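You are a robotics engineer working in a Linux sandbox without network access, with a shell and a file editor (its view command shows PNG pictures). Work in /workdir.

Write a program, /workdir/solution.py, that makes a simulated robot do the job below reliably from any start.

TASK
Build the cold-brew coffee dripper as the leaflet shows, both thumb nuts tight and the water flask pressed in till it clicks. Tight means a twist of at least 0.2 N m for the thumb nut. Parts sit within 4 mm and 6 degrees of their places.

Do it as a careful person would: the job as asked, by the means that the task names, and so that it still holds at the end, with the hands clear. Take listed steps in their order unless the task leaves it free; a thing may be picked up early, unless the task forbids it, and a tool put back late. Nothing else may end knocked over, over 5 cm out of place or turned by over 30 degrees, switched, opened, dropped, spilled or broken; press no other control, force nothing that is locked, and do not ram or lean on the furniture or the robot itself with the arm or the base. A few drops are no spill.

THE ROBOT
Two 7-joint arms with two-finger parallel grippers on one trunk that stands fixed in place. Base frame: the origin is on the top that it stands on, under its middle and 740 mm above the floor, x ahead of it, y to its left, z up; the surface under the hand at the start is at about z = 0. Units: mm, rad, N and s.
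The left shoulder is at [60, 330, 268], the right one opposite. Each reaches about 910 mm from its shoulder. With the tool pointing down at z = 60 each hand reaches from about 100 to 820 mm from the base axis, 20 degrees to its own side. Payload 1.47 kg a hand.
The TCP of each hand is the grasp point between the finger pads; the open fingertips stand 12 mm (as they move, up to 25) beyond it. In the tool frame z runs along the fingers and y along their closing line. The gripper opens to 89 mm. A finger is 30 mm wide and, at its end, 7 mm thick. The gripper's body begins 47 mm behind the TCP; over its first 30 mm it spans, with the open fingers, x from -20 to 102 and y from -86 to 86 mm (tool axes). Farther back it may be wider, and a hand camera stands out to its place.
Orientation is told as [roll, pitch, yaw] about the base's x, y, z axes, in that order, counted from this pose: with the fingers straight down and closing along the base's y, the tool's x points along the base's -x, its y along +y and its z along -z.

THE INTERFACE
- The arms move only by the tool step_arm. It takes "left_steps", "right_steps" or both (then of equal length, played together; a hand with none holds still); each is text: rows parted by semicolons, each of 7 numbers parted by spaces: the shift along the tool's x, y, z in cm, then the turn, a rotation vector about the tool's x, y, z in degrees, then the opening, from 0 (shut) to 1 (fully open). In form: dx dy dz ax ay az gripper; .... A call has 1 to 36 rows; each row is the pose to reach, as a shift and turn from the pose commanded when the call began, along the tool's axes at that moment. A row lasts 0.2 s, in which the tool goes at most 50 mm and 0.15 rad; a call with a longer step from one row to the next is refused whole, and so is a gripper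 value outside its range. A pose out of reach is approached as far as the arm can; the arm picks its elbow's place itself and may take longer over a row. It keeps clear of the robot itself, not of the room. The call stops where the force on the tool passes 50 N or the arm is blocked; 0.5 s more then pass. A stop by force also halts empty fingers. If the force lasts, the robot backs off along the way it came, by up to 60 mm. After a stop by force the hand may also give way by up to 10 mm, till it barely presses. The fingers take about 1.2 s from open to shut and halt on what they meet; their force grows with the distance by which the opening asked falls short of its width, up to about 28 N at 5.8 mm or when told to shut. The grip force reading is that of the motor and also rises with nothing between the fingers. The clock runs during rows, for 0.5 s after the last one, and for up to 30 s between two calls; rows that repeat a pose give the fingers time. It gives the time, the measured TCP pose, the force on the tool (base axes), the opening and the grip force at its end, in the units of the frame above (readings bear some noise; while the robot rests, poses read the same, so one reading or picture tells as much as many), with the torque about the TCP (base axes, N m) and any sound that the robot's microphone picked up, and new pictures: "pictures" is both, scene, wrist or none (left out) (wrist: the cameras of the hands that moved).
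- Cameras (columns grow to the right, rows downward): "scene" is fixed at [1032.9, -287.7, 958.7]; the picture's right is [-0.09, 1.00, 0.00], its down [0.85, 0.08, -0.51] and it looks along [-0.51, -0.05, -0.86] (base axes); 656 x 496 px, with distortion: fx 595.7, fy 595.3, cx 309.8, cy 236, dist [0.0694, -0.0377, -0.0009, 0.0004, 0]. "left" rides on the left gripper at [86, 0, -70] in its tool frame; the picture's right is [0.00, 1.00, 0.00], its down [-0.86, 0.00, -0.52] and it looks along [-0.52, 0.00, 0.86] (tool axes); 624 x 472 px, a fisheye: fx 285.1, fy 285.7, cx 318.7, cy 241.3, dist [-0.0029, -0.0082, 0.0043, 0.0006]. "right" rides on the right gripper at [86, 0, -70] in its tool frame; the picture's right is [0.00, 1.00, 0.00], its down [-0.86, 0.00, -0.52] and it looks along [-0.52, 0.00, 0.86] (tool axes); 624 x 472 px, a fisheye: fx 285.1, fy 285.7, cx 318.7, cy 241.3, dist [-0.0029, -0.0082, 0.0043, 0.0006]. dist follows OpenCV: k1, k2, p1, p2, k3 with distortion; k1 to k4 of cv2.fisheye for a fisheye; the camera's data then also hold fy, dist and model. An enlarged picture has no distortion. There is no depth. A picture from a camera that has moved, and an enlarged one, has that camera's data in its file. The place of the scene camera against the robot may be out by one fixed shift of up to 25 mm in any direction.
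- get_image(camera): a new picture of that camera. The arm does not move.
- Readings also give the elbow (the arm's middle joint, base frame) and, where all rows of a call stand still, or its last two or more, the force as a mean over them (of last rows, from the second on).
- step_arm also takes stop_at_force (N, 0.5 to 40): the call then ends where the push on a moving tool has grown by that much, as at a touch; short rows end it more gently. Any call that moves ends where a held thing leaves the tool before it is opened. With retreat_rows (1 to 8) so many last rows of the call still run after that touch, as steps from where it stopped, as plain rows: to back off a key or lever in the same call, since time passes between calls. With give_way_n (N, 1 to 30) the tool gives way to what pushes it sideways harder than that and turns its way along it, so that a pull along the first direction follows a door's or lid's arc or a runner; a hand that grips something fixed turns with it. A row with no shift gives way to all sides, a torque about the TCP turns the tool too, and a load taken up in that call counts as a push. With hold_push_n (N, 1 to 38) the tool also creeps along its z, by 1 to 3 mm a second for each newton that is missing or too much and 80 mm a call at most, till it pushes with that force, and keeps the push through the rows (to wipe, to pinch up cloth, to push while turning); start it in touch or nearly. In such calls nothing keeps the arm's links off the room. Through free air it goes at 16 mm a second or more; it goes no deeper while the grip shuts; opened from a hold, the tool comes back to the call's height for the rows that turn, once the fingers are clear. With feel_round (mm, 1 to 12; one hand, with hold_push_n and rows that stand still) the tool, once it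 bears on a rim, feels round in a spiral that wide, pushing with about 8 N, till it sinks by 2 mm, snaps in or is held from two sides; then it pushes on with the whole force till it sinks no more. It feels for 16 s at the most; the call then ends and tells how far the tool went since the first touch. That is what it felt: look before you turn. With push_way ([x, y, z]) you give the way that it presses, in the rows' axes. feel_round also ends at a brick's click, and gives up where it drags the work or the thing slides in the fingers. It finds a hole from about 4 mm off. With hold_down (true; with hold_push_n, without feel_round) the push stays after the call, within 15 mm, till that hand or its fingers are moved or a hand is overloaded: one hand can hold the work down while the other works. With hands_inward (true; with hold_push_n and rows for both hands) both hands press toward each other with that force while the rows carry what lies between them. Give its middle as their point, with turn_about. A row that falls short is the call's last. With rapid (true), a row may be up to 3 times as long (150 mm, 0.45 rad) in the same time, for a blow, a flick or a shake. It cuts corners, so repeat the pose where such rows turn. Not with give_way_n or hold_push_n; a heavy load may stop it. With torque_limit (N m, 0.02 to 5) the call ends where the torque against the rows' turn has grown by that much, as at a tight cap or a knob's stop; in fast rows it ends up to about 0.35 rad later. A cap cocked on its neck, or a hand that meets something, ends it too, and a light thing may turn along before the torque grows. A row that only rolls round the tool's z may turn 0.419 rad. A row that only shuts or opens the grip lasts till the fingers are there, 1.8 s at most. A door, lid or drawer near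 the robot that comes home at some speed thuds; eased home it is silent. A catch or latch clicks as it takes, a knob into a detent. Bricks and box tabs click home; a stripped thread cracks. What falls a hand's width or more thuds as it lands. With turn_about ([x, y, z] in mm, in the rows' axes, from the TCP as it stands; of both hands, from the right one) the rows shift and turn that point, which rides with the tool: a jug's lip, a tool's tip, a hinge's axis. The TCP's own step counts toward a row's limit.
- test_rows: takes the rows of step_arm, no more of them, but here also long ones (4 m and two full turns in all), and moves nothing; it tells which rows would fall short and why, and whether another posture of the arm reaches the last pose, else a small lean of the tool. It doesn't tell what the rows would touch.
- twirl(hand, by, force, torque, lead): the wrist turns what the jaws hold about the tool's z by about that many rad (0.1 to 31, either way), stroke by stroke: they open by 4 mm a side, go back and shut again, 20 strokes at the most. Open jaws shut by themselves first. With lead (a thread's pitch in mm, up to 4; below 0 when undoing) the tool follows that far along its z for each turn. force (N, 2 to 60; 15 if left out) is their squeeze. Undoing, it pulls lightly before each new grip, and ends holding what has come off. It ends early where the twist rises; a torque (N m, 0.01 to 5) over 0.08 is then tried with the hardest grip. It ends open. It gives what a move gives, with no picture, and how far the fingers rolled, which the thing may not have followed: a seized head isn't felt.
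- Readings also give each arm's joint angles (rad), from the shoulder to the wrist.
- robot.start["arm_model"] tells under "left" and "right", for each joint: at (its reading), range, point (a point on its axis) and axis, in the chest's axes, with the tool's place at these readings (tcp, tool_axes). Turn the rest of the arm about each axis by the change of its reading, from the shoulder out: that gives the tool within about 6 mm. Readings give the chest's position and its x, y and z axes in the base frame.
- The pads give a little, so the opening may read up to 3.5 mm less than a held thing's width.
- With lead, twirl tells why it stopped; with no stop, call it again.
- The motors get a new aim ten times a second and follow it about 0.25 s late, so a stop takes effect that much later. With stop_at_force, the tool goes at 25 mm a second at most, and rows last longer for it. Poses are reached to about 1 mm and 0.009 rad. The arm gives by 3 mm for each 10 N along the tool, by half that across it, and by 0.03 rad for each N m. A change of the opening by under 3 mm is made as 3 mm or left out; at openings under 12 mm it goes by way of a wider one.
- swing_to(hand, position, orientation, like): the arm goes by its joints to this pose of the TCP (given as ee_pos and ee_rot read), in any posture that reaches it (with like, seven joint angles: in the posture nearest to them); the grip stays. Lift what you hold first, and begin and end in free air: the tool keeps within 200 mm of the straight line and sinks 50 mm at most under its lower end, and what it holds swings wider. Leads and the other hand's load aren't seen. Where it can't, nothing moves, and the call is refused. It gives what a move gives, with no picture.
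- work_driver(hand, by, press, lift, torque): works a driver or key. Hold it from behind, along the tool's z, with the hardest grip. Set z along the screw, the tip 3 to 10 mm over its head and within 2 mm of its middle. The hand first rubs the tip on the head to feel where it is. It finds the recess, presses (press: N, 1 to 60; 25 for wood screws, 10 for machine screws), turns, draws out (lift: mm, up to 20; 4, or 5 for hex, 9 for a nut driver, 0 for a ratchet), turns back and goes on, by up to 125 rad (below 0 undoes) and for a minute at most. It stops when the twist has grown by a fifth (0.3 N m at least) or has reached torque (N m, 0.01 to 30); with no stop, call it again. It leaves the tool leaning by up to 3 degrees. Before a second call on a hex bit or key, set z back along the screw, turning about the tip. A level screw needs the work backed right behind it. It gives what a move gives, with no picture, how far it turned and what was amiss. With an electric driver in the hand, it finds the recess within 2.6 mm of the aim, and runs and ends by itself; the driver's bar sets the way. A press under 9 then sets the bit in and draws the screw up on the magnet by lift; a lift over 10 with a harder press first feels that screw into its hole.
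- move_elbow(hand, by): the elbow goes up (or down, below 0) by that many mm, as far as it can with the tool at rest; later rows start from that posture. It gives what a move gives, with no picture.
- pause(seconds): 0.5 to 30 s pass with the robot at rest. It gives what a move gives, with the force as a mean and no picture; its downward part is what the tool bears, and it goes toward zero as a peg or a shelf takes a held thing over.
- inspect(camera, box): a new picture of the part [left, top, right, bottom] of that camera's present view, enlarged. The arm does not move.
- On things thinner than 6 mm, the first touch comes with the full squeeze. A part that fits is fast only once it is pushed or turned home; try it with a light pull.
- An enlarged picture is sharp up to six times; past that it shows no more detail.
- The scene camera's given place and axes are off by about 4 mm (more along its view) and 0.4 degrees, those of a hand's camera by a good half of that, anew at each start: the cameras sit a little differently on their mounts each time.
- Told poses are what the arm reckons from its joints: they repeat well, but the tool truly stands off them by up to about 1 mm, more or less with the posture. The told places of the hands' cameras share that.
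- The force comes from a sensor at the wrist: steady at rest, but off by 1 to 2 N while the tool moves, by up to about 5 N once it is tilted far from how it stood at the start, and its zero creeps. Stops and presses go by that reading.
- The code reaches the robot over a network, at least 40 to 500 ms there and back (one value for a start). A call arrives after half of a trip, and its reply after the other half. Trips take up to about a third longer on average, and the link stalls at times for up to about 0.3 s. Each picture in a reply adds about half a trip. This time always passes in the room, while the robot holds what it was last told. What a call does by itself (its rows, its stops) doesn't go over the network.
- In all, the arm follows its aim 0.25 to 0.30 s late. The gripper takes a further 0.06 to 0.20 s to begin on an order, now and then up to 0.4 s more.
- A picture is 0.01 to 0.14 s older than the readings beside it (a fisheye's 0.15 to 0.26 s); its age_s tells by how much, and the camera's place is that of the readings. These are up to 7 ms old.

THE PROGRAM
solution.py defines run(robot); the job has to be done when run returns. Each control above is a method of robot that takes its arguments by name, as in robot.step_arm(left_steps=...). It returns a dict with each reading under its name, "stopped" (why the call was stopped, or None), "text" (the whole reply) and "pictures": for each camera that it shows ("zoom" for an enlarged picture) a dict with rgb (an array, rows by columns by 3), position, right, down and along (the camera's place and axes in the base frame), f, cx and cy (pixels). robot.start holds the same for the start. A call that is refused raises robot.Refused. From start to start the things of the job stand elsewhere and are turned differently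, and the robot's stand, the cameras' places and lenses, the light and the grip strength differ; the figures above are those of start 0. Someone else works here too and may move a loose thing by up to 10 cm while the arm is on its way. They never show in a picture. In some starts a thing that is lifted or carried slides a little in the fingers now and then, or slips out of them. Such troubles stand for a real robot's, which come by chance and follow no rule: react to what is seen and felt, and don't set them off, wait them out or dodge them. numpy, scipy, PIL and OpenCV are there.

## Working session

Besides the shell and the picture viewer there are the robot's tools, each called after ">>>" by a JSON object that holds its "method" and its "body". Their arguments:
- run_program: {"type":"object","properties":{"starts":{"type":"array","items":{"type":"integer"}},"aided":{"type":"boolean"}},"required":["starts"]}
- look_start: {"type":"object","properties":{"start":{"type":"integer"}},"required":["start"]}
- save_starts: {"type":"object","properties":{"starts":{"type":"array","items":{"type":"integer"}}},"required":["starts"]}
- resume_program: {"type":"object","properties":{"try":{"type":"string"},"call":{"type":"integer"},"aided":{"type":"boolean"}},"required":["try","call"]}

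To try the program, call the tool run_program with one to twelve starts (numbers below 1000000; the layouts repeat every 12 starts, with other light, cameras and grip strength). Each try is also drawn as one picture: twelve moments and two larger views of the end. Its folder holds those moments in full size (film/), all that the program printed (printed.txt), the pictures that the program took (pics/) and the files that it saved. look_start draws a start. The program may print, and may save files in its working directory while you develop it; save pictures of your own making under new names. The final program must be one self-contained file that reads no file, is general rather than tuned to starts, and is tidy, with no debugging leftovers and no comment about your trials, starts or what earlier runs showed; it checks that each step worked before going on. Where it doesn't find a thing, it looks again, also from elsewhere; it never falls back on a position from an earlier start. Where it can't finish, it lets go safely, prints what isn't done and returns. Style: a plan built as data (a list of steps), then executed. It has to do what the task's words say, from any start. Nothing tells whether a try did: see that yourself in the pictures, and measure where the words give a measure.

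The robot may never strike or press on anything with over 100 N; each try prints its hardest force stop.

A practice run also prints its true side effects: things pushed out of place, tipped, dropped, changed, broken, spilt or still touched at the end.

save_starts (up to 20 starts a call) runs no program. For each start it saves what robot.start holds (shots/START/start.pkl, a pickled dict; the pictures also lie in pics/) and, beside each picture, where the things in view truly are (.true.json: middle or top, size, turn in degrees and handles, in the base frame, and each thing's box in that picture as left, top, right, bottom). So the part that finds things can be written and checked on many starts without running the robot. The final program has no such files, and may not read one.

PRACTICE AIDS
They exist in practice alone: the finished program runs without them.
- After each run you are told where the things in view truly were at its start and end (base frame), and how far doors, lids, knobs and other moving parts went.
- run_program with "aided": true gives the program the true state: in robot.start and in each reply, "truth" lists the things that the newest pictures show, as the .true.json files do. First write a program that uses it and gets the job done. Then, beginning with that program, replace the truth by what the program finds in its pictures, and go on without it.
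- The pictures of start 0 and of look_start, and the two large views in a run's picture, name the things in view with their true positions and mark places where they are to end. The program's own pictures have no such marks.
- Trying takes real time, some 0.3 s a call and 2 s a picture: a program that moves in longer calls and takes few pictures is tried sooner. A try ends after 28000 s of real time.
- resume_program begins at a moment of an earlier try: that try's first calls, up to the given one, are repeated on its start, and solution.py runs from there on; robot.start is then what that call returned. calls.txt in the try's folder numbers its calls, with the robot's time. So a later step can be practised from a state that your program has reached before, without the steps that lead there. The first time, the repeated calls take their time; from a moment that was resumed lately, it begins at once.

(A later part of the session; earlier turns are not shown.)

```bash
cd /workdir && cat src/00_head.py src/10_geometry.py src/20_parts.py
```

```text
"""Builds the cold-brew coffee dripper of the leaflet."""

import functools
import itertools
from dataclasses import dataclass, field

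import cv2
import numpy as np
from scipy import ndimage
from scipy.sparse import csgraph
from scipy.spatial.transform import Rotation

# ---------------------------------------------------------------- geometry

X, Y, Z = np.eye(3)


def unit(v):
    v = np.asarray(v, float)
    return v / (np.linalg.norm(v, axis=-1, keepdims=True) + 1e-12)


def spin(axis, angle):
    """Rotation matrices about a coordinate axis (0, 1, 2), for any shape of angles in rad."""
    angle = np.asarray(angle, float)
    i, j = (axis + 1) % 3, (axis + 2) % 3
    m = np.zeros(angle.shape + (3, 3))
    m[..., axis, axis] = 1
    m[..., i, i] = m[..., j, j] = np.cos(angle)
    m[..., j, i] = np.sin(angle)
    m[..., i, j] = -np.sin(angle)
    return m


def turn(vector):
    return Rotation.from_rotvec(vector).as_matrix()


def turn_vector(matrix):
    return Rotation.from_matrix(matrix).as_rotvec()


def turn_onto(a, b):
    """The smallest rotation that takes direction a to direction b."""
    axis = np.cross(a, b)
    if np.linalg.norm(axis) < 1e-9:
        axis = np.cross(a, X if abs(a[0]) < 0.9 else Y)
    return turn(unit(axis) * angle_between(a, b))


def angle_between(a, b):
    return np.arccos(np.clip(np.sum(unit(a) * unit(b), -1), -1, 1))


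def wrap(angle):
    return (angle + np.pi) % (2 * np.pi) - np.pi


def heading(angle, rise=0.0):
    return np.array([np.cos(angle) * np.cos(rise), np.sin(angle) * np.cos(rise), np.sin(rise)])


def frame(position=(0, 0, 0), axes=None):
    pose = np.eye(4)
    pose[:3, 3] = position
    if axes is not None:
        pose[:3, :3] = axes
    return pose


def inverse(pose):
    return frame(-pose[:3, 3] @ pose[:3, :3], pose[:3, :3].T)


def shifted(pose, by):
    return frame(pose[:3, 3] + by, pose[:3, :3])


def to_world(pose, points):
    return np.asarray(points, float) @ pose[:3, :3].T + pose[:3, 3]


def carried(poses, points):
    """The same points, carried along by each of several poses."""
    poses = np.asarray(poses)
    return points @ poses[..., :3, :3].swapaxes(-1, -2) + poses[..., None, :3, 3]


def to_local(pose, points):
    return (np.asarray(points, float) - pose[:3, 3]) @ pose[:3, :3]


def blend(a, b, share):
    rotation = turn(share * turn_vector(b[:3, :3] @ a[:3, :3].T))
    return frame(a[:3, 3] + share * (b[:3, 3] - a[:3, 3]), rotation @ a[:3, :3])


def apart(a, b):
    """Distance (mm) and angle (rad) between two poses."""
    return np.linalg.norm(a[:3, 3] - b[:3, 3]), np.linalg.norm(turn_vector(a[:3, :3].T @ b[:3, :3]))


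# ---------------------------------------------------------------- solids


class Region:
    """Signed distance to a plane region that is given as an outline followed by its holes."""

    def __init__(self, loops):
        self.low = loops[0].min(0) - 6
        extent = loops[0].max(0) + 6 - self.low
        self.cell = max(0.1, np.sqrt(extent.prod()) / 600)
        mask = np.zeros(np.ceil(extent / self.cell).astype(int)[::-1] + 1, np.uint8)
        for k, loop in enumerate(loops):
            corners = np.round((loop - self.low) / self.cell * 16).astype(np.int32)
            cv2.fillPoly(mask, [corners], int(k == 0), shift=4)
        outside = cv2.distanceTransform(1 - mask, cv2.DIST_L2, cv2.DIST_MASK_PRECISE)
        inside = cv2.distanceTransform(mask, cv2.DIST_L2, cv2.DIST_MASK_PRECISE)
        self.field = (outside - np.maximum(inside - 1, 0)) * self.cell

    def __call__(self, u, v):
        u, v = (u - self.low[0]) / self.cell, (v - self.low[1]) / self.cell
        cu, cv = np.clip(u, 0, self.field.shape[1] - 1), np.clip(v, 0, self.field.shape[0] - 1)
        near = self.field[(cv + 0.5).astype(int), (cu + 0.5).astype(int)]
        beyond = np.hypot(u - cu, v - cv) * self.cell
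        return np.where(beyond > 0, np.hypot(near - 6, beyond + 6), near)


def spaced(low, high, spacing):
    return np.linspace(low, high, int(np.ceil(np.max(np.abs(high - low)) / spacing)) + 1)


def along_lines(starts, ends, spacing):
    """Evenly spaced points, with their tangents, on straight segments."""
    lengths = np.linalg.norm(ends - starts, axis=1)
    marks = np.concatenate([[0], np.cumsum(lengths)])
    at = np.arange(spacing / 2, marks[-1], spacing)
    index = np.searchsorted(marks, at, side="right") - 1
    tangents = unit(ends - starts)[index]
    return starts[index] + tangents * (at - marks[index])[:, None], tangents


class Slab:
    """A plane region drawn out along z."""

    def __init__(self, loops, bottom, top):
        self.loops, self.bottom, self.top = [np.array(loop, float) for loop in loops], bottom, top
        self.region = Region(self.loops)
        self.box = np.array([[*self.loops[0].min(0), bottom], [*self.loops[0].max(0), top]])

    def distance(self, p):
        flat = self.region(p[..., 0], p[..., 1])
        rise = np.maximum(self.bottom - p[..., 2], p[..., 2] - self.top)
        return np.minimum(np.maximum(flat, rise), 0) + np.hypot(np.maximum(flat, 0), np.maximum(rise, 0))

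    def edges(self, eye, spacing):
        starts, ends = [], []
        for loop in self.loops:
            low, high = (np.insert(loop, 2, z, axis=1) for z in (self.bottom, self.top))
            side = np.roll(low, -1, 0) - low
            sharp = angle_between(side, np.roll(side, 1, 0)) > 0.7
            starts += [low, high, low[sharp]]
            ends += [np.roll(low, -1, 0), np.roll(high, -1, 0), high[sharp]]
        return along_lines(np.vstack(starts), np.vstack(ends), spacing)

    def skin(self, spacing):
        flat = np.vstack([along_lines(loop, np.roll(loop, -1, 0), spacing)[0] for loop in self.loops])
        return np.vstack([np.insert(flat, 2, z, axis=1) for z in spaced(self.bottom, self.top, spacing)])


class Lathe:
    """A profile of (radius, z) corners turned about z."""

    def __init__(self, profile, centre=(0, 0), plain=()):
        self.profile, self.centre = np.array(profile, float), np.array([*centre, 0.0])
        self.rims = np.array([p for k, p in enumerate(self.profile) if p[0] > 0 and k not in plain])
        mirrored = self.profile.copy()
        mirrored[mirrored[:, 0] == 0, 0] = -30
        self.region = Region([mirrored])
        radius, z = self.profile[:, 0].max(), self.profile[:, 1]
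        self.box = self.centre + [[-radius, -radius, z.min()], [radius, radius, z.max()]]

    def distance(self, p):
        return self.region(np.hypot(p[..., 0] - self.centre[0], p[..., 1] - self.centre[1]), p[..., 2])

    def edges(self, eye, spacing):
        points, tangents = [], []
        for radius, z in self.rims:
            a = np.linspace(0, 2 * np.pi, max(8, int(2 * np.pi * radius / spacing)), endpoint=False)
            points.append(np.stack([radius * np.cos(a), radius * np.sin(a), np.full_like(a, z)], 1))
            tangents.append(np.stack([-np.sin(a), np.cos(a), 0 * a], 1))
        eye = eye - self.centre
        for (r0, z0), (r1, z1) in zip(self.profile, self.profile[1:]):
            if z1 - z0 < 0.6 * spacing:
                continue
            cosine = (r0 + (eye[2] - z0) * (r1 - r0) / (z1 - z0)) / (np.hypot(eye[0], eye[1]) + 1e-9)
            if abs(cosine) < 1:
                rays = np.array([heading(np.arctan2(eye[1], eye[0]) + s * np.arccos(cosine)) for s in (1, -1)])
                outline = along_lines(rays * r0 + Z * z0, rays * r1 + Z * z1, spacing)
                points.append(outline[0])
                tangents.append(outline[1])
        return np.vstack(points) + self.centre, np.vstack(tangents)

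    def skin(self, spacing):
        rows = np.vstack([self.rims, along_lines(self.profile[:-1], self.profile[1:], spacing)[0]])
        points = [r * heading(a) + z * Z for r, z in rows for a in spaced(0, 2 * np.pi, spacing / max(r, 1))[1:]]
        return np.array(points) + self.centre


class Taper:
    """A block between two level rectangles, each given as (z, least x, most x, least y, most y)."""

    def __init__(self, one, other):
        self.low, self.high = np.array(sorted([one, other]), float)
        both = np.array([self.low, self.high])
        self.box = np.array([both[:, [1, 3, 0]].min(0), both[:, [2, 4, 0]].max(0)])
        self.slant = 1 / np.hypot(1, (self.high - self.low)[1:] / (self.high - self.low)[0])

    def distance(self, p):
        share = np.clip((p[..., 2] - self.low[0]) / (self.high[0] - self.low[0]), 0, 1)[..., None]
        sides = (p[..., [0, 0, 1, 1]] - self.low[1:] - share * (self.high - self.low)[1:]) * self.slant
        gaps = np.stack([np.maximum(-sides[..., 0], sides[..., 1]), np.maximum(-sides[..., 2], sides[..., 3]),
                         np.maximum(self.low[0] - p[..., 2], p[..., 2] - self.high[0])])
        return np.minimum(gaps.max(0), 0) + np.linalg.norm(np.maximum(gaps, 0), axis=0)

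    def edges(self, eye, spacing):
        low, high = (np.array([[r[1], r[3], r[0]], [r[2], r[3], r[0]], [r[2], r[4], r[0]], [r[1], r[4], r[0]]])
                     for r in (self.low, self.high))
        return along_lines(np.vstack([low, high, low]),
                           np.vstack([np.roll(low, 1, 0), np.roll(high, 1, 0), high]), spacing)

    def skin(self, spacing):
        levels, points = spaced(self.low, self.high, spacing), []
        for k, (z, x0, x1, y0, y1) in enumerate(levels):
            points += [(x, y, z) for x in spaced(x0, x1, spacing) for y in spaced(y0, y1, spacing)
                       if k in (0, len(levels) - 1) or x in (x0, x1) or y in (y0, y1)]
        return np.array(points)


class Balls:
    """A cluster of balls."""

    def __init__(self, middles, radii):
        self.middles, self.radii = middles, radii
        self.box = np.array([(middles - radii[:, None]).min(0), (middles + radii[:, None]).max(0)])

    def distance(self, p):
        return np.min(np.linalg.norm(p[..., None, :] - self.middles, axis=-1) - self.radii, -1)


class Ground:
    """All that lies under z = 0."""

    box = np.array([[-2e3, -2e3, -1e3], [2e3, 2e3, 0]])

    def distance(self, p):
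        return p[..., 2]


class Shape:
    """A union of solids."""

    def __init__(self, *solids):
        self.solids = solids
        self.box = np.array([np.min([s.box[0] for s in solids], 0), np.max([s.box[1] for s in solids], 0)])
        self.middle = self.box.mean(0)
        self.corners = np.array(list(itertools.product(*self.box.T)))
        self.reach = np.linalg.norm(self.box[1] - self.middle)

    def distance(self, points):
        return np.min([s.distance(points) for s in self.solids], 0)

    @functools.cache
    def skin(self, spacing):
        return np.vstack([s.skin(spacing) for s in self.solids])

    def centroid(self):
        return self.skin(self.reach / 20).mean(0)

    def edges(self, eye, spacing):
        """Creases and outlines seen from eye, as points and tangents."""
        points, tangents = (np.vstack(a) for a in zip(*[s.edges(eye, spacing) for s in self.solids]))
        seen = ~self.hides(points, eye)
        return points[seen], tangents[seen]

    def hides(self, points, eye, margin=-0.3):
        """Which of the points this shape covers from eye."""
        rays = unit(eye - points)
        with np.errstate(divide="ignore", invalid="ignore"):
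            cuts = (self.box[:, None] + np.array([-1, 1])[:, None, None] * max(margin, 0) - points) / rays
        at = np.maximum(np.nanmax(cuts.min(0), 1), 0.5)
        end = np.minimum(np.nanmin(cuts.max(0), 1), np.linalg.norm(eye - points, axis=1))
        covered = np.zeros(len(points), bool)
        live = np.flatnonzero(at < end)
        for step in range(60):
            if not len(live):
                break
            gap = self.distance(points[live] + rays[live] * at[live, None]) - margin
            covered[live[gap < 0]] = True
            at[live] += np.maximum(gap, 0.6 + 0.12 * step)
            live = live[(gap >= 0) & (at[live] < end[live])]
        return covered


def circle(radius, x=0.0, start=0.0, end=360.0, y=0.0):
    a = np.radians(np.linspace(start, end, max(4, int(abs(end - start) / 5)), endpoint=end - start < 360))
    return np.stack([x + radius * np.cos(a), y + radius * np.sin(a)], 1)


def rectangle(length, width, x=0.0, y=0.0, corner=0.0):
    signs = [(1, 1), (-1, 1), (-1, -1), (1, -1)]
    middles = [(x + s * (length / 2 - corner), y + t * (width / 2 - corner)) for s, t in signs]
    if not corner:
        return np.array(middles)
    return np.vstack([circle(corner, mx, 90 * k, 90 * k + 90, my) for k, (mx, my) in enumerate(middles)])


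def shelf_outline(length, width, corner, boss):
    bar = rectangle(length, width, corner=corner)
    meet = np.degrees(np.arcsin(width / 2 / boss))
    quarter = len(bar) // 4
    return np.vstack([bar[:quarter], circle(boss, 0, meet, 180 - meet), bar[quarter:3 * quarter],
                      circle(boss, 0, 180 + meet, 360 - meet), bar[3 * quarter:]])


# ---------------------------------------------------------------- the kit (mm; z is up in the finished dripper)


@dataclass(eq=False)
class Kind:
    name: str
    shape: Shape
    colour: str = ""
    folds: int = 0          # equal turns about z; 0 for a round part
    grip: tuple = ()        # lowest z, highest z and width of the stretch that the pads take
    leans: tuple = (0, -15, 15, -30, 30, -45, 45, -60, 60, -75, -90, 90, -135, 135)    # degrees from the tool to -z
    play: tuple = ((0.4, 0.4, 0.3), (0.003, 0.003, 0.004))     # how far (mm, rad) it may stand off its place


def turned(profile, plain=()):
    return Shape(Lathe(profile, plain=plain))


def block(length, width, x, y, bottom, top):
    return Slab([rectangle(length, width, x, y)], bottom, top)


def ring(inner, outer, bottom, top, centre=(0, 0)):
    return Lathe([(inner, bottom), (outer, bottom), (outer, top), (inner, top)], centre)


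SPAN = 75.1
BOARD_TOP = 11.0
SOCKETS = [rectangle(16.8, 16.8, x) for x in (SPAN, -SPAN)]

PLINTH = Kind("plinth", Shape(Slab([rectangle(210, 110, corner=12.5), *SOCKETS], 2, 34), ring(30.15, 34, 34, 38.1)),
              "walnut", 2, play=(1e-3, 1e-5))
POST = Kind("post", Shape(block(16, 16, 0, 0, 0, 124), block(12, 12, 0, 0, 124, 222),
                          Lathe([(0, 222), (3.7, 222), (3.7, 245), (2.7, 246), (0, 246)], plain=(1, 2))),
            "beech", 4, (62, 122, 16), (-45, -55, -65, -90, 75, 90), (0.3, (0.004, 0.004, 0.02)))
WIDE_SHELF = Kind("wide shelf", Shape(Slab([shelf_outline(190, 34, 8.5, 37), circle(23.3),
                                            rectangle(13, 13, SPAN), rectangle(13, 13, -SPAN)], 0.3, 10)),
                  "walnut", 2, (0, 10, 74), (0,))
NARROW_SHELF = Kind("narrow shelf", Shape(Slab([shelf_outline(190, 34, 8.5, 27), circle(13.4),
                                                circle(4.5, SPAN), circle(4.5, -SPAN)], 0.3, 10)),
                    "walnut", 2, (0, 10, 54), (0,))
CARAFE = Kind("carafe", turned([(0, 0), (27, 0), (29, 2), (29, 51), (22, 69), (24, 77), (24, 79), (22, 79),
                                (20, 69), (27, 51), (27, 4), (0, 4)], plain=(1, 3, 4, 5, 7, 8, 9, 10)),
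              "green", 0, (3, 51, 58))
GLASS = Kind("grounds glass", turned([(0, 0), (21.3, 0), (22.5, 1.4), (22.5, 22), (27.5, 22), (27.5, 70), (25, 70),
                                      (25, 45.1), (0, 45.1)], plain=(1,)),
             "coffee", 0, (22, 70, 55))
SIEVE = Kind("sieve", turned([(0, 0), (23, 0), (23, 2.8), (3, 2.8), (3, 24), (8, 24), (8, 39), (7, 40), (0, 40)]),
             "steel", 0, (24, 39, 16))
NUT = Kind("thumb nut", turned([(4.25, 0), (9, 0), (9, 4), (13.6, 4), (13.6, 16), (4.25, 16)]),
           "brass", 0, (4, 16, 27), (0, -20, 20, -40, 40, -62, 62, -90, 90, -118, 118, 180))
VALVE = Kind("valve", turned([(0, 0), (1.4, 0), (3, 9), (12.7, 9), (12.7, 28), (20.75, 28), (20.75, 46), (16.3, 46),
                              (15.4, 45), (15.4, 32), (0, 32)], plain=(2, 9)),
             "brass", 0, (28, 46, 41.5))
FLASK = Kind("flask", turned([(0, 0), (14.2, 0), (15, 0.8), (15, 16.7), (29, 27.8), (29, 85), (26.5, 85), (26.5, 30),
                              (0, 30)], plain=(1, 7)),
             "blue", 0, (28, 85, 58))
LID = Kind("lid", turned([(0, 0), (25.8, 0), (25.8, 7), (29, 7), (29, 12), (28, 13), (7.9, 13), (10, 28), (8, 30),
                          (0, 30)], plain=(1, 2, 5)),
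           "walnut", 0, (15, 29, 20))

TALL_HOLDER, LOW_HOLDER = (300, -110), (300, -25)
TABLE = Kind("table", Shape(Ground()))
BOARD = Kind("parts board", Shape(block(740, 340, 0, 0, 0, BOARD_TOP)), "grey", 2)
FIXTURES = Kind("rails and holders",
                Shape(block(10, 115, -100, -92.5, BOARD_TOP, 19), block(10, 115, 60, -92.5, BOARD_TOP, 21),
                      block(180, 10, -255, 95, BOARD_TOP, 19), block(180, 10, -255, -15, BOARD_TOP, 19),
                      ring(13.4, 19, BOARD_TOP, 39, TALL_HOLDER), ring(15.8, 22, BOARD_TOP, 23, LOW_HOLDER)),
                "", 1)
LEAFLET = Kind("leaflet", Shape(Taper((0, -210, 210, -99, -93), (267, -210, 210, 37, 43)),
                                Taper((0, -210, 210, -97, 97), (6, -210, 210, -97, 97))), "paper", 1)
MAST = Kind("mast", Shape(Lathe([(0, 0), (52, 0), (52, 55), (42, 75), (30, 100), (0, 100)]),
                          block(190, 56, -12, 0, 100, 130), Taper((130, -22, 20, -18, 18), (900, -140, 20, -18, 18))))
STAND = Kind("arm base", turned([(0, 0), (63, 0), (63, 12), (46, 12), (46, 320), (0, 320)]))


@dataclass(eq=False)
class Body:
    kind: Kind
    pose: np.ndarray
    home: np.ndarray = None     # its pose on the plinth, once it is part of the dripper

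    @property
    def shape(self):
        return self.kind.shape

    @property
    def middle(self):
        return to_world(self.pose, self.shape.middle)

    @property
    def tilt(self):
        return angle_between(self.pose[:3, 2], Z)


def gaps(points, bodies, limit=28.0):
    """Distances from points to the nearest of the bodies; limit where that is farther."""
    flat = points.reshape(-1, 3)
    least = np.full(len(flat), float(limit))
    low, high = flat.min(0), flat.max(0)
    for body in bodies:
        corners = to_world(body.pose, body.shape.corners)
        start, end = corners.min(0) - limit, corners.max(0) + limit
        if np.all(start < high) and np.all(end > low):
            near = np.flatnonzero(np.all((flat > start) & (flat < end), 1))
            least[near] = np.minimum(least[near], body.shape.distance(to_local(body.pose, flat[near])))
    return least.reshape(points.shape[:-1])
```

```bash
cd /workdir && cat src/30_vision.py src/33_finding.py
```

```text
# ---------------------------------------------------------------- pictures

EDGE_SLOPE = 0.02       # change of tone per pixel at which an edge begins to count
EDGE_SWELL = 0.15       # how far (mm) all of a part's outline may seem moved outwards or inwards


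def told_pose(picture):
    axes = np.array([picture["right"], picture["down"], picture["along"]]).T
    return frame(picture["position"], Rotation.from_matrix(axes).as_matrix())


class View:
    """A picture with the pose of its camera (axes: right, down, along).

    Blinds are (shape, pose, margin) of what stood in the way; grey is the tone of the parts board in this camera.
    """

    def __init__(self, picture, camera, blinds=(), grey=None):
        self.rgb, self.camera, self.blinds, self.grey = picture["rgb"], camera, list(blinds), grey
        self.focal = np.array([picture["f"], picture.get("fy", picture["f"])])
        self.centre = np.array([picture["cx"], picture["cy"]])
        self.model, self.dist = picture.get("model"), picture.get("dist")
        self.smoothed = {}

    @property
    def eye(self):
        return self.camera[:3, 3]

    def project(self, points):
        p = to_local(self.camera, points)
        off, depth = np.hypot(p[..., 0], p[..., 1]) + 1e-9, np.maximum(p[..., 2], 1e-3)
        if self.model == "fisheye":
            angle = np.arctan2(off, p[..., 2])
            scale = angle * np.polyval([*self.dist[::-1], 1], np.minimum(angle, 1.4) ** 2) / off
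        elif self.model:
            scale = np.polyval([self.dist[1], self.dist[0], 1], np.minimum(off / depth, 1) ** 2) / depth
        else:
            scale = 1 / depth
        return p[..., :2] * scale[..., None] * self.focal + self.centre

    def contains(self, pixels, border=3):
        size = np.array(self.rgb.shape[1::-1])
        inside = np.all((pixels > border) & (pixels < size - 1 - border), -1)
        if self.model == "fisheye":
            inside &= np.linalg.norm(pixels - self.centre, axis=-1) < 300 - border
        return inside

    def shows(self, points, others=()):
        """Which points lie in the picture, covered neither by the hand nor by other bodies."""
        seen = self.contains(self.project(points))
        for shape, pose, margin in [*self.blinds, *others]:
            if seen.any():
                seen[seen] = ~shape.hides(to_local(pose, points[seen]), to_local(pose, self.eye), margin)
        return seen

    def sample(self, image, pixels):
        flat = np.clip(pixels, -9, 9999).reshape(-1, 2).astype(np.float32)
        rows = np.resize(flat, (len(flat) // 1000 + 1, 1000, 2))
        values = cv2.remap(image, rows, None, cv2.INTER_LINEAR, borderMode=cv2.BORDER_REPLICATE)
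        return values.reshape(-1, *image.shape[2:])[:len(flat)].reshape(pixels.shape[:-1] + image.shape[2:])

    def smooth(self, sigma):
        if sigma not in self.smoothed:
            self.smoothed[sigma] = cv2.GaussianBlur(np.log(self.rgb.astype(np.float32) + 20), (0, 0), sigma)
        return self.smoothed[sigma]

    def match_edges(self, points, tangents, reach):
        """Looks for an edge across each model edge, within reach (mm).

        Gives the direction in space in which each point would have to move, how far (mm),
        the size of a pixel there (mm) and how distinct the edge is (0 to 1).
        """
        rays = unit(points - self.eye)
        normals = unit(np.cross(tangents, rays))
        pixels = self.project(points)
        ahead = unit(self.project(points + 0.1 * tangents) - pixels)
        across = np.stack([-ahead[:, 1], ahead[:, 0]], 1)
        gain = np.sum((self.project(points + 0.1 * normals) - pixels) * across, 1) / 0.1
        gain = np.where(np.abs(gain) < 1e-3, 1e-3, gain)
        span = max(2.5, reach * np.median(np.abs(gain)))
        stride = max(0.5, span / 14)
        steps = np.arange(-np.ceil(span / stride) - 3, np.ceil(span / stride) + 4) * stride
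        image = self.smooth(0.8 if stride < 1 else 1.4 if stride < 2 else 2.4)
        grid = pixels[:, None] + steps[None, :, None] * across[:, None]
        strips = [self.sample(image, grid + k * max(1.5, stride) * ahead[:, None]) for k in (-2, -1, 0, 1, 2)]
        slopes = np.diff(np.mean(strips, 0), axis=1)
        slopes = np.linalg.norm(slopes[:, 1:] + slopes[:, :-1], axis=2) / (2 * stride) * max(1, stride)
        inner, offsets = slopes[:, 1:-1], steps[2:-2]
        peak = (inner >= slopes[:, :-2]) & (inner > slopes[:, 2:])
        distinct = inner ** 2 / (inner ** 2 + EDGE_SLOPE ** 2)
        best = np.argmax(peak * distinct * inner ** 0.25 * np.exp(-(offsets / span) ** 2), 1)
        row = np.arange(len(points))
        left, mid, right = (slopes[row, best + k] for k in range(3))
        found = offsets[best] + stride * np.clip((left - right) / (2 * (left + right - 2 * mid) - 1e-9), -0.5, 0.5)
        usable = peak[row, best] & (np.abs(np.sum(tangents * rays, 1)) < 0.97)
        return normals, found / gain, 1 / np.abs(gain), distinct[row, best] * usable


def visible_edges(shape, pose, view, others, spacing):
    points, tangents = shape.edges(to_local(pose, view.eye), spacing)
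    seen = view.shows(to_world(pose, points), others)
    return points[seen], tangents[seen]


def as_blinds(bodies):
    return [(body.shape, body.pose, 1.0) for body in bodies]


class Belief:
    """A pose to be fitted, and how far (mm, rad) it may be off along and about the axes of a pivot frame.

    A belief may ride on another one, which then stands for a motion of the room.
    """

    def __init__(self, pose, shift, twist, pivot=None, rides_on=None):
        self.pivot, self.rides_on = np.eye(4) if pivot is None else pivot, rides_on
        self.prior = self.centre = pose @ self.pivot
        self.stiffness = np.concatenate([np.broadcast_to(shift, 3), np.broadcast_to(twist, 3)]) ** -2.0

    @property
    def pose(self):
        own = self.centre @ inverse(self.pivot)
        return self.rides_on.pose @ own if self.rides_on else own

    @property
    def departure(self):
        change = inverse(self.prior) @ self.centre
        return np.concatenate([change[:3, 3], turn_vector(change[:3, :3])])

    def nudge(self, step):
        self.centre = self.centre @ frame(step[:3], turn(step[3:]))

    def sway(self, points, normals):
        return sway(self.pose @ self.pivot, points, normals)


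def sway(pose, points, normals):
    """How far points move along their normals as a frame shifts along and turns about its axes."""
    normals = normals @ pose[:3, :3]
    return np.hstack([normals, np.cross(to_local(pose, points), normals)])


def fit(items, views, others=(), reaches=(3, 2, 1.2, 0.8, 0.6), slack=(), correction=None):
    """Moves the beliefs of (shape, belief) items till their edges lie on those of the views.

    Gives for each the share of its edges that agree. Slack is how far (mm) each view's camera may be off, and
    correction a belief about the mount that they share; the views are then corrected too.
    """
    plain = [view.camera for view in views]
    slips = [Belief(np.eye(4), play, 1e-4) for play in slack]
    beliefs = [*(belief for _, belief in items), *(belief.rides_on for _, belief in items), correction, *slips]
    beliefs = [belief for belief in dict.fromkeys(beliefs) if belief]
    stiffness = np.concatenate([*(belief.stiffness for belief in beliefs), np.full(len(items), EDGE_SWELL ** -2)])
    agreement = np.zeros(len(items))
    for reach in reaches:
        rows = []
        for (i, (shape, belief)), (k, view) in itertools.product(enumerate(items), enumerate(views)):
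            pose, cover = belief.pose, [*others, *((s, b.pose, 0.5) for s, b in items if b is not belief)]
            edges, tangents = visible_edges(shape, pose, view, cover, np.clip(shape.reach / 60, 1.2, 5))
            if len(edges) < 8:
                continue
            points = to_world(pose, edges)
            normals, offsets, pixel, distinct = view.match_edges(points, tangents @ pose[:3, :3].T, reach)
            sways = {b: b.sway(points, normals) for b in (belief, belief.rides_on) if b}
            sways.update({b: -sway(view.camera, points, normals) for b in (correction, *slips[k:k + 1])})
            swell = shape.distance(edges + normals @ pose[:3, :3]) - shape.distance(edges - normals @ pose[:3, :3])
            jacobian = np.hstack([*(sways.get(b, np.zeros((len(points), 6))) for b in beliefs),
                                  np.outer(np.clip(swell, -1, 1), np.arange(len(items)) == i)])
            trust = distinct * min(1, 150 / len(points)) / (0.1 ** 2 + (0.7 * pixel) ** 2)
            rows.append((jacobian, offsets, pixel, distinct, trust, np.full(len(points), i)))
        if not rows:
            return np.zeros(len(items))
        jacobian, offsets, pixel, distinct, trust, owner = (np.concatenate(column) for column in zip(*rows))
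        pull = stiffness * np.concatenate([*(belief.departure for belief in beliefs), np.zeros(len(items))])
        step = np.zeros(len(stiffness))
        for k in range(8):
            scale = np.maximum(np.hypot(0.5 * pixel, 0.12), reach / 2 * 0.8 ** k)
            weights = trust / (1 + ((offsets - jacobian @ step) / scale) ** 2) ** 2
            step = np.linalg.solve(jacobian.T @ (jacobian * weights[:, None]) + np.diag(stiffness),
                                   jacobian.T @ (weights * offsets) - pull)
        for belief, part in zip(beliefs, step[:-len(items)].reshape(-1, 6)):
            belief.nudge(part)
        for view, camera, slip in zip(views, plain, slips):
            view.camera = camera @ (correction.pose if correction else np.eye(4)) @ slip.pose
        agreeing = distinct * (np.abs(offsets - jacobian @ step) < np.hypot(0.8 * pixel, 0.3))
        agreement = np.bincount(owner, agreeing, len(items)) / (np.bincount(owner, minlength=len(items)) + 5)
    return agreement


# ---------------------------------------------------------------- finding things

USUAL_GREY = np.array([0.155, -0.02, 4.45])     # warmth, redness and brightness of the parts board
COLOURS = {                                     # their ranges against the board's, and how softly these end
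    "grey": [((-0.09, 0.09), (-0.08, 0.08), (-0.8, 0.5))],
    "paper": [((-0.08, 0.16), (-0.08, 0.1), (0.1, 2))],
    "beech": [((0.32, 0.62), (-0.07, 0.06), (-0.7, 2))],
    "walnut": [((0.26, 0.9), (0.075, 1), (-3, 0))],
    "brass": [((0.56, 9), (-9, 0.02), (-3, 2)), ((0.05, 9), (-9, -0.03), (0.55, 2))],
    "green": [((-0.12, 0.42), (-0.3, -0.04), (-0.6, 0.3))],
    "blue": [((-9, -0.09), (-1, 0.03), (-1, 0.4)), ((-9, 0.1), (-0.06, -0.015), (-0.8, -0.25))],
    "coffee": [((0.03, 0.4), (0.03, 0.4), (-1.5, -0.5))],
    "steel": [((-0.15, 0.1), (-0.05, 0.08), (0, 2))],
}
COLOUR_SOFTNESS = (0.02, 0.012, 0.05)


def tones(view, sigma):
    """Warmth, redness and brightness of each pixel."""
    logs = np.log(np.maximum(np.exp(view.smooth(sigma)) - 16, 1))
    return logs @ np.float32([[0.55, 0.83, 1 / 3], [0.28, -1.38, 1 / 3], [-0.83, 0.55, 1 / 3]])


@functools.lru_cache(maxsize=64)
def colour_map(view, colour):
    """How well each pixel has a colour, from 0 to 1."""
    tone = tones(view, 0.8 if view.model else 1.4) - np.float32(view.grey)
    likeness = np.max([np.prod([np.clip(0.5 + np.minimum(tone[..., k] - low, high - tone[..., k]) / (2 * soft), 0, 1)
                                for k, ((low, high), soft) in enumerate(zip(box, COLOUR_SOFTNESS))], 0)
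                       for box in COLOURS[colour]], 0)
    if colour == "steel":
        scale = view.focal[0] / np.linalg.norm(view.eye - [*view.eye[:2] / 2, 0])
        around = cv2.medianBlur(np.clip(tone[..., 2] * 100 + 128, 0, 255).astype(np.uint8), int(25 * scale) * 2 + 1)
        likeness *= np.clip((tone[..., 2] * 100 + 128 - around - 5) / 6, 0, 1)
        likeness = cv2.morphologyEx(likeness, cv2.MORPH_CLOSE, np.ones((int(4 * scale) + 1,) * 2))
    return likeness.astype(np.float32)


def sharpness(view, points):
    """How much a view tells about places: it falls with the size of a pixel there."""
    return 1 / (0.8 + np.linalg.norm(points - view.eye, axis=-1) / view.focal[0]) ** 2


class Poll:
    """A grid of places over the table, and where they show in the views."""

    def __init__(self, views, area, reach, known, step=7.0):
        self.step = step
        lines = [np.arange(-half, half + 1, step) for half in reach]
        self.places = to_world(area, np.stack(np.meshgrid(*lines, [10.0, 25, 42], indexing="ij"), -1))
        self.ballots = []
        for view in views:
            seen = view.shows(self.places.reshape(-1, 3), as_blinds(known)).reshape(self.places.shape[:-1])
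            self.ballots.append((view, view.project(self.places[seen]), seen, sharpness(view, self.places[seen])))

    def spots(self, kind, known, count):
        """The places with most of a kind's colour that no known body accounts for."""
        votes, voters = np.zeros((2, *self.places.shape[:-1]))
        for view, pixels, seen, weights in self.ballots:
            votes[seen] += weights * view.sample(colour_map(view, kind.colour), pixels)
            voters[seen] += weights
        votes = (votes / (voters + 0.15)) ** 2
        size = np.sort(kind.shape.box[1] - kind.shape.box[0])[1] / self.step
        taken = gaps(self.places, [body for body in known if body.kind.colour != "grey"], 9) < 7
        near, far = (ndimage.gaussian_filter(votes * ~taken, (size * s, size * s, 0)) for s in (0.3, 1.0))
        votes = near - 0.8 * far
        peaks = votes == ndimage.maximum_filter(votes, (int(size) + 3, int(size) + 3, 5))
        order = np.argsort(-votes[peaks])[:count]
        return [place for place, vote in zip(self.places[peaks][order], votes[peaks][order])
                if vote > 0.12 * votes.max()]


class Patch:
    """The edges, sorted by direction, and the colour that a view shows on a plane that faces it."""

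    def __init__(self, view, kind, middle, cell, known):
        along = unit(middle - view.eye)
        self.camera = frame(view.eye, turn_onto(Z, along))
        self.zoom = np.linalg.norm(middle - view.eye) / cell
        self.half = int(kind.shape.reach * 1.25 / cell) + 16
        steps = np.arange(-self.half, self.half + 1) * cell
        plane = middle + steps[:, None, None] * self.camera[:3, 1] + steps[:, None] * self.camera[:3, 0]
        pixels = view.project(plane)
        density = view.focal[0] / self.zoom
        tone = view.sample(view.smooth(max(0.7, round(density) / 2)), pixels)
        front = (view.eye + (plane - view.eye) * (1 - min(kind.shape.reach, 40) / cell / self.zoom)).reshape(-1, 3)
        seen = view.shows(front, as_blinds(known)).reshape(plane.shape[:-1])
        down, right = np.gradient(tone, axis=(0, 1))
        slopes = np.array([np.linalg.norm(right * np.cos(a) + down * np.sin(a), axis=2)
                           for a in np.arange(8) * np.pi / 8])
        least = 1.2 * EDGE_SLOPE * min(density, 1.3)
        edges = slopes ** 2 / (slopes ** 2 + least ** 2) * (slopes / (slopes.max(0) + 1e-6)) ** 4
        edges = ndimage.gaussian_filter(edges, (0, 0.7, 0.7))
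        self.edges = ((edges - 0.8 * ndimage.gaussian_filter(edges, (0, 4, 4))) * seen).ravel()
        self.colour = np.where(seen, view.sample(colour_map(view, kind.colour), pixels), 0.4).ravel()
        self.weight = sharpness(view, middle) * seen[self.half // 2:-self.half // 2, self.half // 2:-self.half // 2].mean()

    def cells(self, points):
        p = to_local(self.camera, points)
        return p[:, :2] / np.maximum(p[:, 2:], 1) * self.zoom

    def index(self, cells, limit):
        cells = np.clip(np.round(cells), -limit, limit).astype(int)
        return cells[:, 1] * (2 * self.half + 1) + cells[:, 0]

    def scores(self, kind, pose, shifts):
        """How well a part at pose, moved by each of the shifts, matches."""
        eye = unit(to_local(pose, self.camera[:3, 3]) - kind.shape.centroid)
        bearing = np.arctan2(eye[1], eye[0])
        if not kind.folds:
            pose, bearing = pose @ frame(axes=spin(2, bearing)), 0
        grain = 0.2 if kind.folds else 0.07
        points, tangents, skin = sketch(kind, round(bearing / grain) * grain, round(np.arcsin(eye[2]) / grain) * grain)
        middle = to_world(pose, kind.shape.centroid)
        moves = self.index(self.cells(middle + shifts), 14)[:, None] + len(self.colour) // 2
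        cells = self.cells(to_world(pose, points))
        run = self.cells(to_world(pose, points + tangents)) - cells
        bins = np.round(np.arctan2(run[:, 0], -run[:, 1]) / np.pi * 8).astype(int) % 8
        edges = self.edges[moves + self.index(cells, self.half - 14) + bins * len(self.colour)].mean(1)
        colour = self.colour[moves + self.index(self.cells(to_world(pose, skin)), self.half - 14)].mean(1)
        return self.weight * (edges + 0.3 * colour)


@functools.cache
def sketch(kind, bearing, rise):
    """A few of a kind's edges as seen from one direction, and a few points within it."""
    shape = kind.shape
    points, tangents = shape.edges(shape.centroid + heading(bearing, rise) * (250 + 3 * shape.reach), shape.reach / 20)
    some = np.linspace(0, len(points) - 1, 100).astype(int)
    skin = shape.skin(shape.reach / 8)
    skin = skin[np.random.default_rng(0).integers(len(skin), size=50)]
    return points[some], tangents[some], skin + 0.1 * (shape.centroid - skin)


@functools.cache
def attitudes(kind):
    """The ways in which a thing may be turned where it lies."""
    if not kind.folds:
        k = np.arange(300)
        return np.array([turn_onto(Z, heading(a, b)) for a, b in zip(k * 2.39996, np.arcsin(1 - k / 149.5))])
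    pitches = np.radians([90, 78, 102, 66, 114] if kind is POST else [0])
    yaws = np.radians(np.arange(0, 180 if kind.folds == 2 else 360, 4))
    return np.array([spin(2, yaw) @ spin(1, pitch) for yaw in yaws for pitch in pitches])


def best_views(views, middle, known, count):
    """The sharpest views of a place that see it from unlike sides."""
    views = [view for view in views if view.shows(middle[None] + [0, 0, 15], as_blinds(known))[0]]
    merits = np.array([sharpness(view, middle) for view in views])
    chosen = []
    while len(chosen) < min(count, len(views)):
        chosen.append(views[np.argmax(merits)])
        merits *= [min(1, angle_between(view.eye - middle, chosen[-1].eye - middle) / 0.7) for view in views]
    return chosen


def guesses(kind, views, middle, known, count):
    """The unlike poses near a place at which a kind matches the views best."""
    step, turns = max(2.5, kind.shape.reach / 25), attitudes(kind)
    steps = np.arange(-4, 5) * step
    shifts = np.array(list(itertools.product(steps, steps, steps[1:-1] if kind.grip else [0])))
    for _ in range(5):
        patches = [Patch(view, kind, middle, step / 2, known) for view in views]
        poses = [frame(middle - axes @ kind.shape.centroid, axes) for axes in turns]
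        scores = np.array([sum(patch.scores(kind, pose, shifts) for patch in patches) for pose in poses])
        shift = shifts[np.argmax(scores.max(0))]
        if np.abs(shift).max() < 3.5 * step:
            break
        middle = middle + shift
    merits, found = scores.max(1), []
    for _ in range(count):
        best = np.argmax(merits)
        found.append((merits[best] / (sum(patch.weight for patch in patches) + 0.1),
                      shifted(poses[best], shifts[np.argmax(scores[best])])))
        axis = 0 if kind.folds in (1, 2) else 2
        merits[angle_between(turns[:, :, axis], turns[best, :, axis]) < 0.45] = -np.inf
    return found


def colour_share(kind, pose, views, known):
    """How much of a part has its colour in the views."""
    skin = to_world(pose, sketch(kind, 0, 0)[2])
    samples = [view.sample(colour_map(view, kind.colour), view.project(skin[view.shows(skin, as_blinds(known))]))
               for view in views]
    return np.concatenate([[0], *samples]).mean()


def recognise(kind, views, middle, known):
    """The merit and the pose of the best match of a kind near a place."""
    standing = [body for body in known if body.kind not in (BOARD, TABLE)]
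    if not kind.grip:
        middle = np.array([*middle[:2], kind.shape.centroid[2] + BOARD_TOP * (kind is PLINTH)])
    views = best_views(views, middle, standing, 4)
    results = [(0.0, None, 0, 0)]
    for match, pose in guesses(kind, views, middle, standing, 1 if kind.folds else 4) if views else ():
        size = max(1, kind.shape.reach / 60)
        belief = Belief(pose, (10, 10, 10 if kind.grip else 1), (0.2 if kind.grip else 0.003,) * 2 + (0.2,),
                        frame(kind.shape.middle))
        agreement, = fit([(kind.shape, belief)], views, as_blinds(standing), (4 * size, 2.5 * size, 1.5 * size, 1.5))
        rest = gaps(to_world(belief.pose, kind.shape.skin(kind.shape.reach / 8)), known).min() if kind.grip else 0
        results.append((agreement + 0.4 * colour_share(kind, belief.pose, views, standing) + match
                        - 0.04 * max(0, abs(rest) - 2), belief.pose, match, agreement))
    return max(results, key=lambda result: result[0])
```

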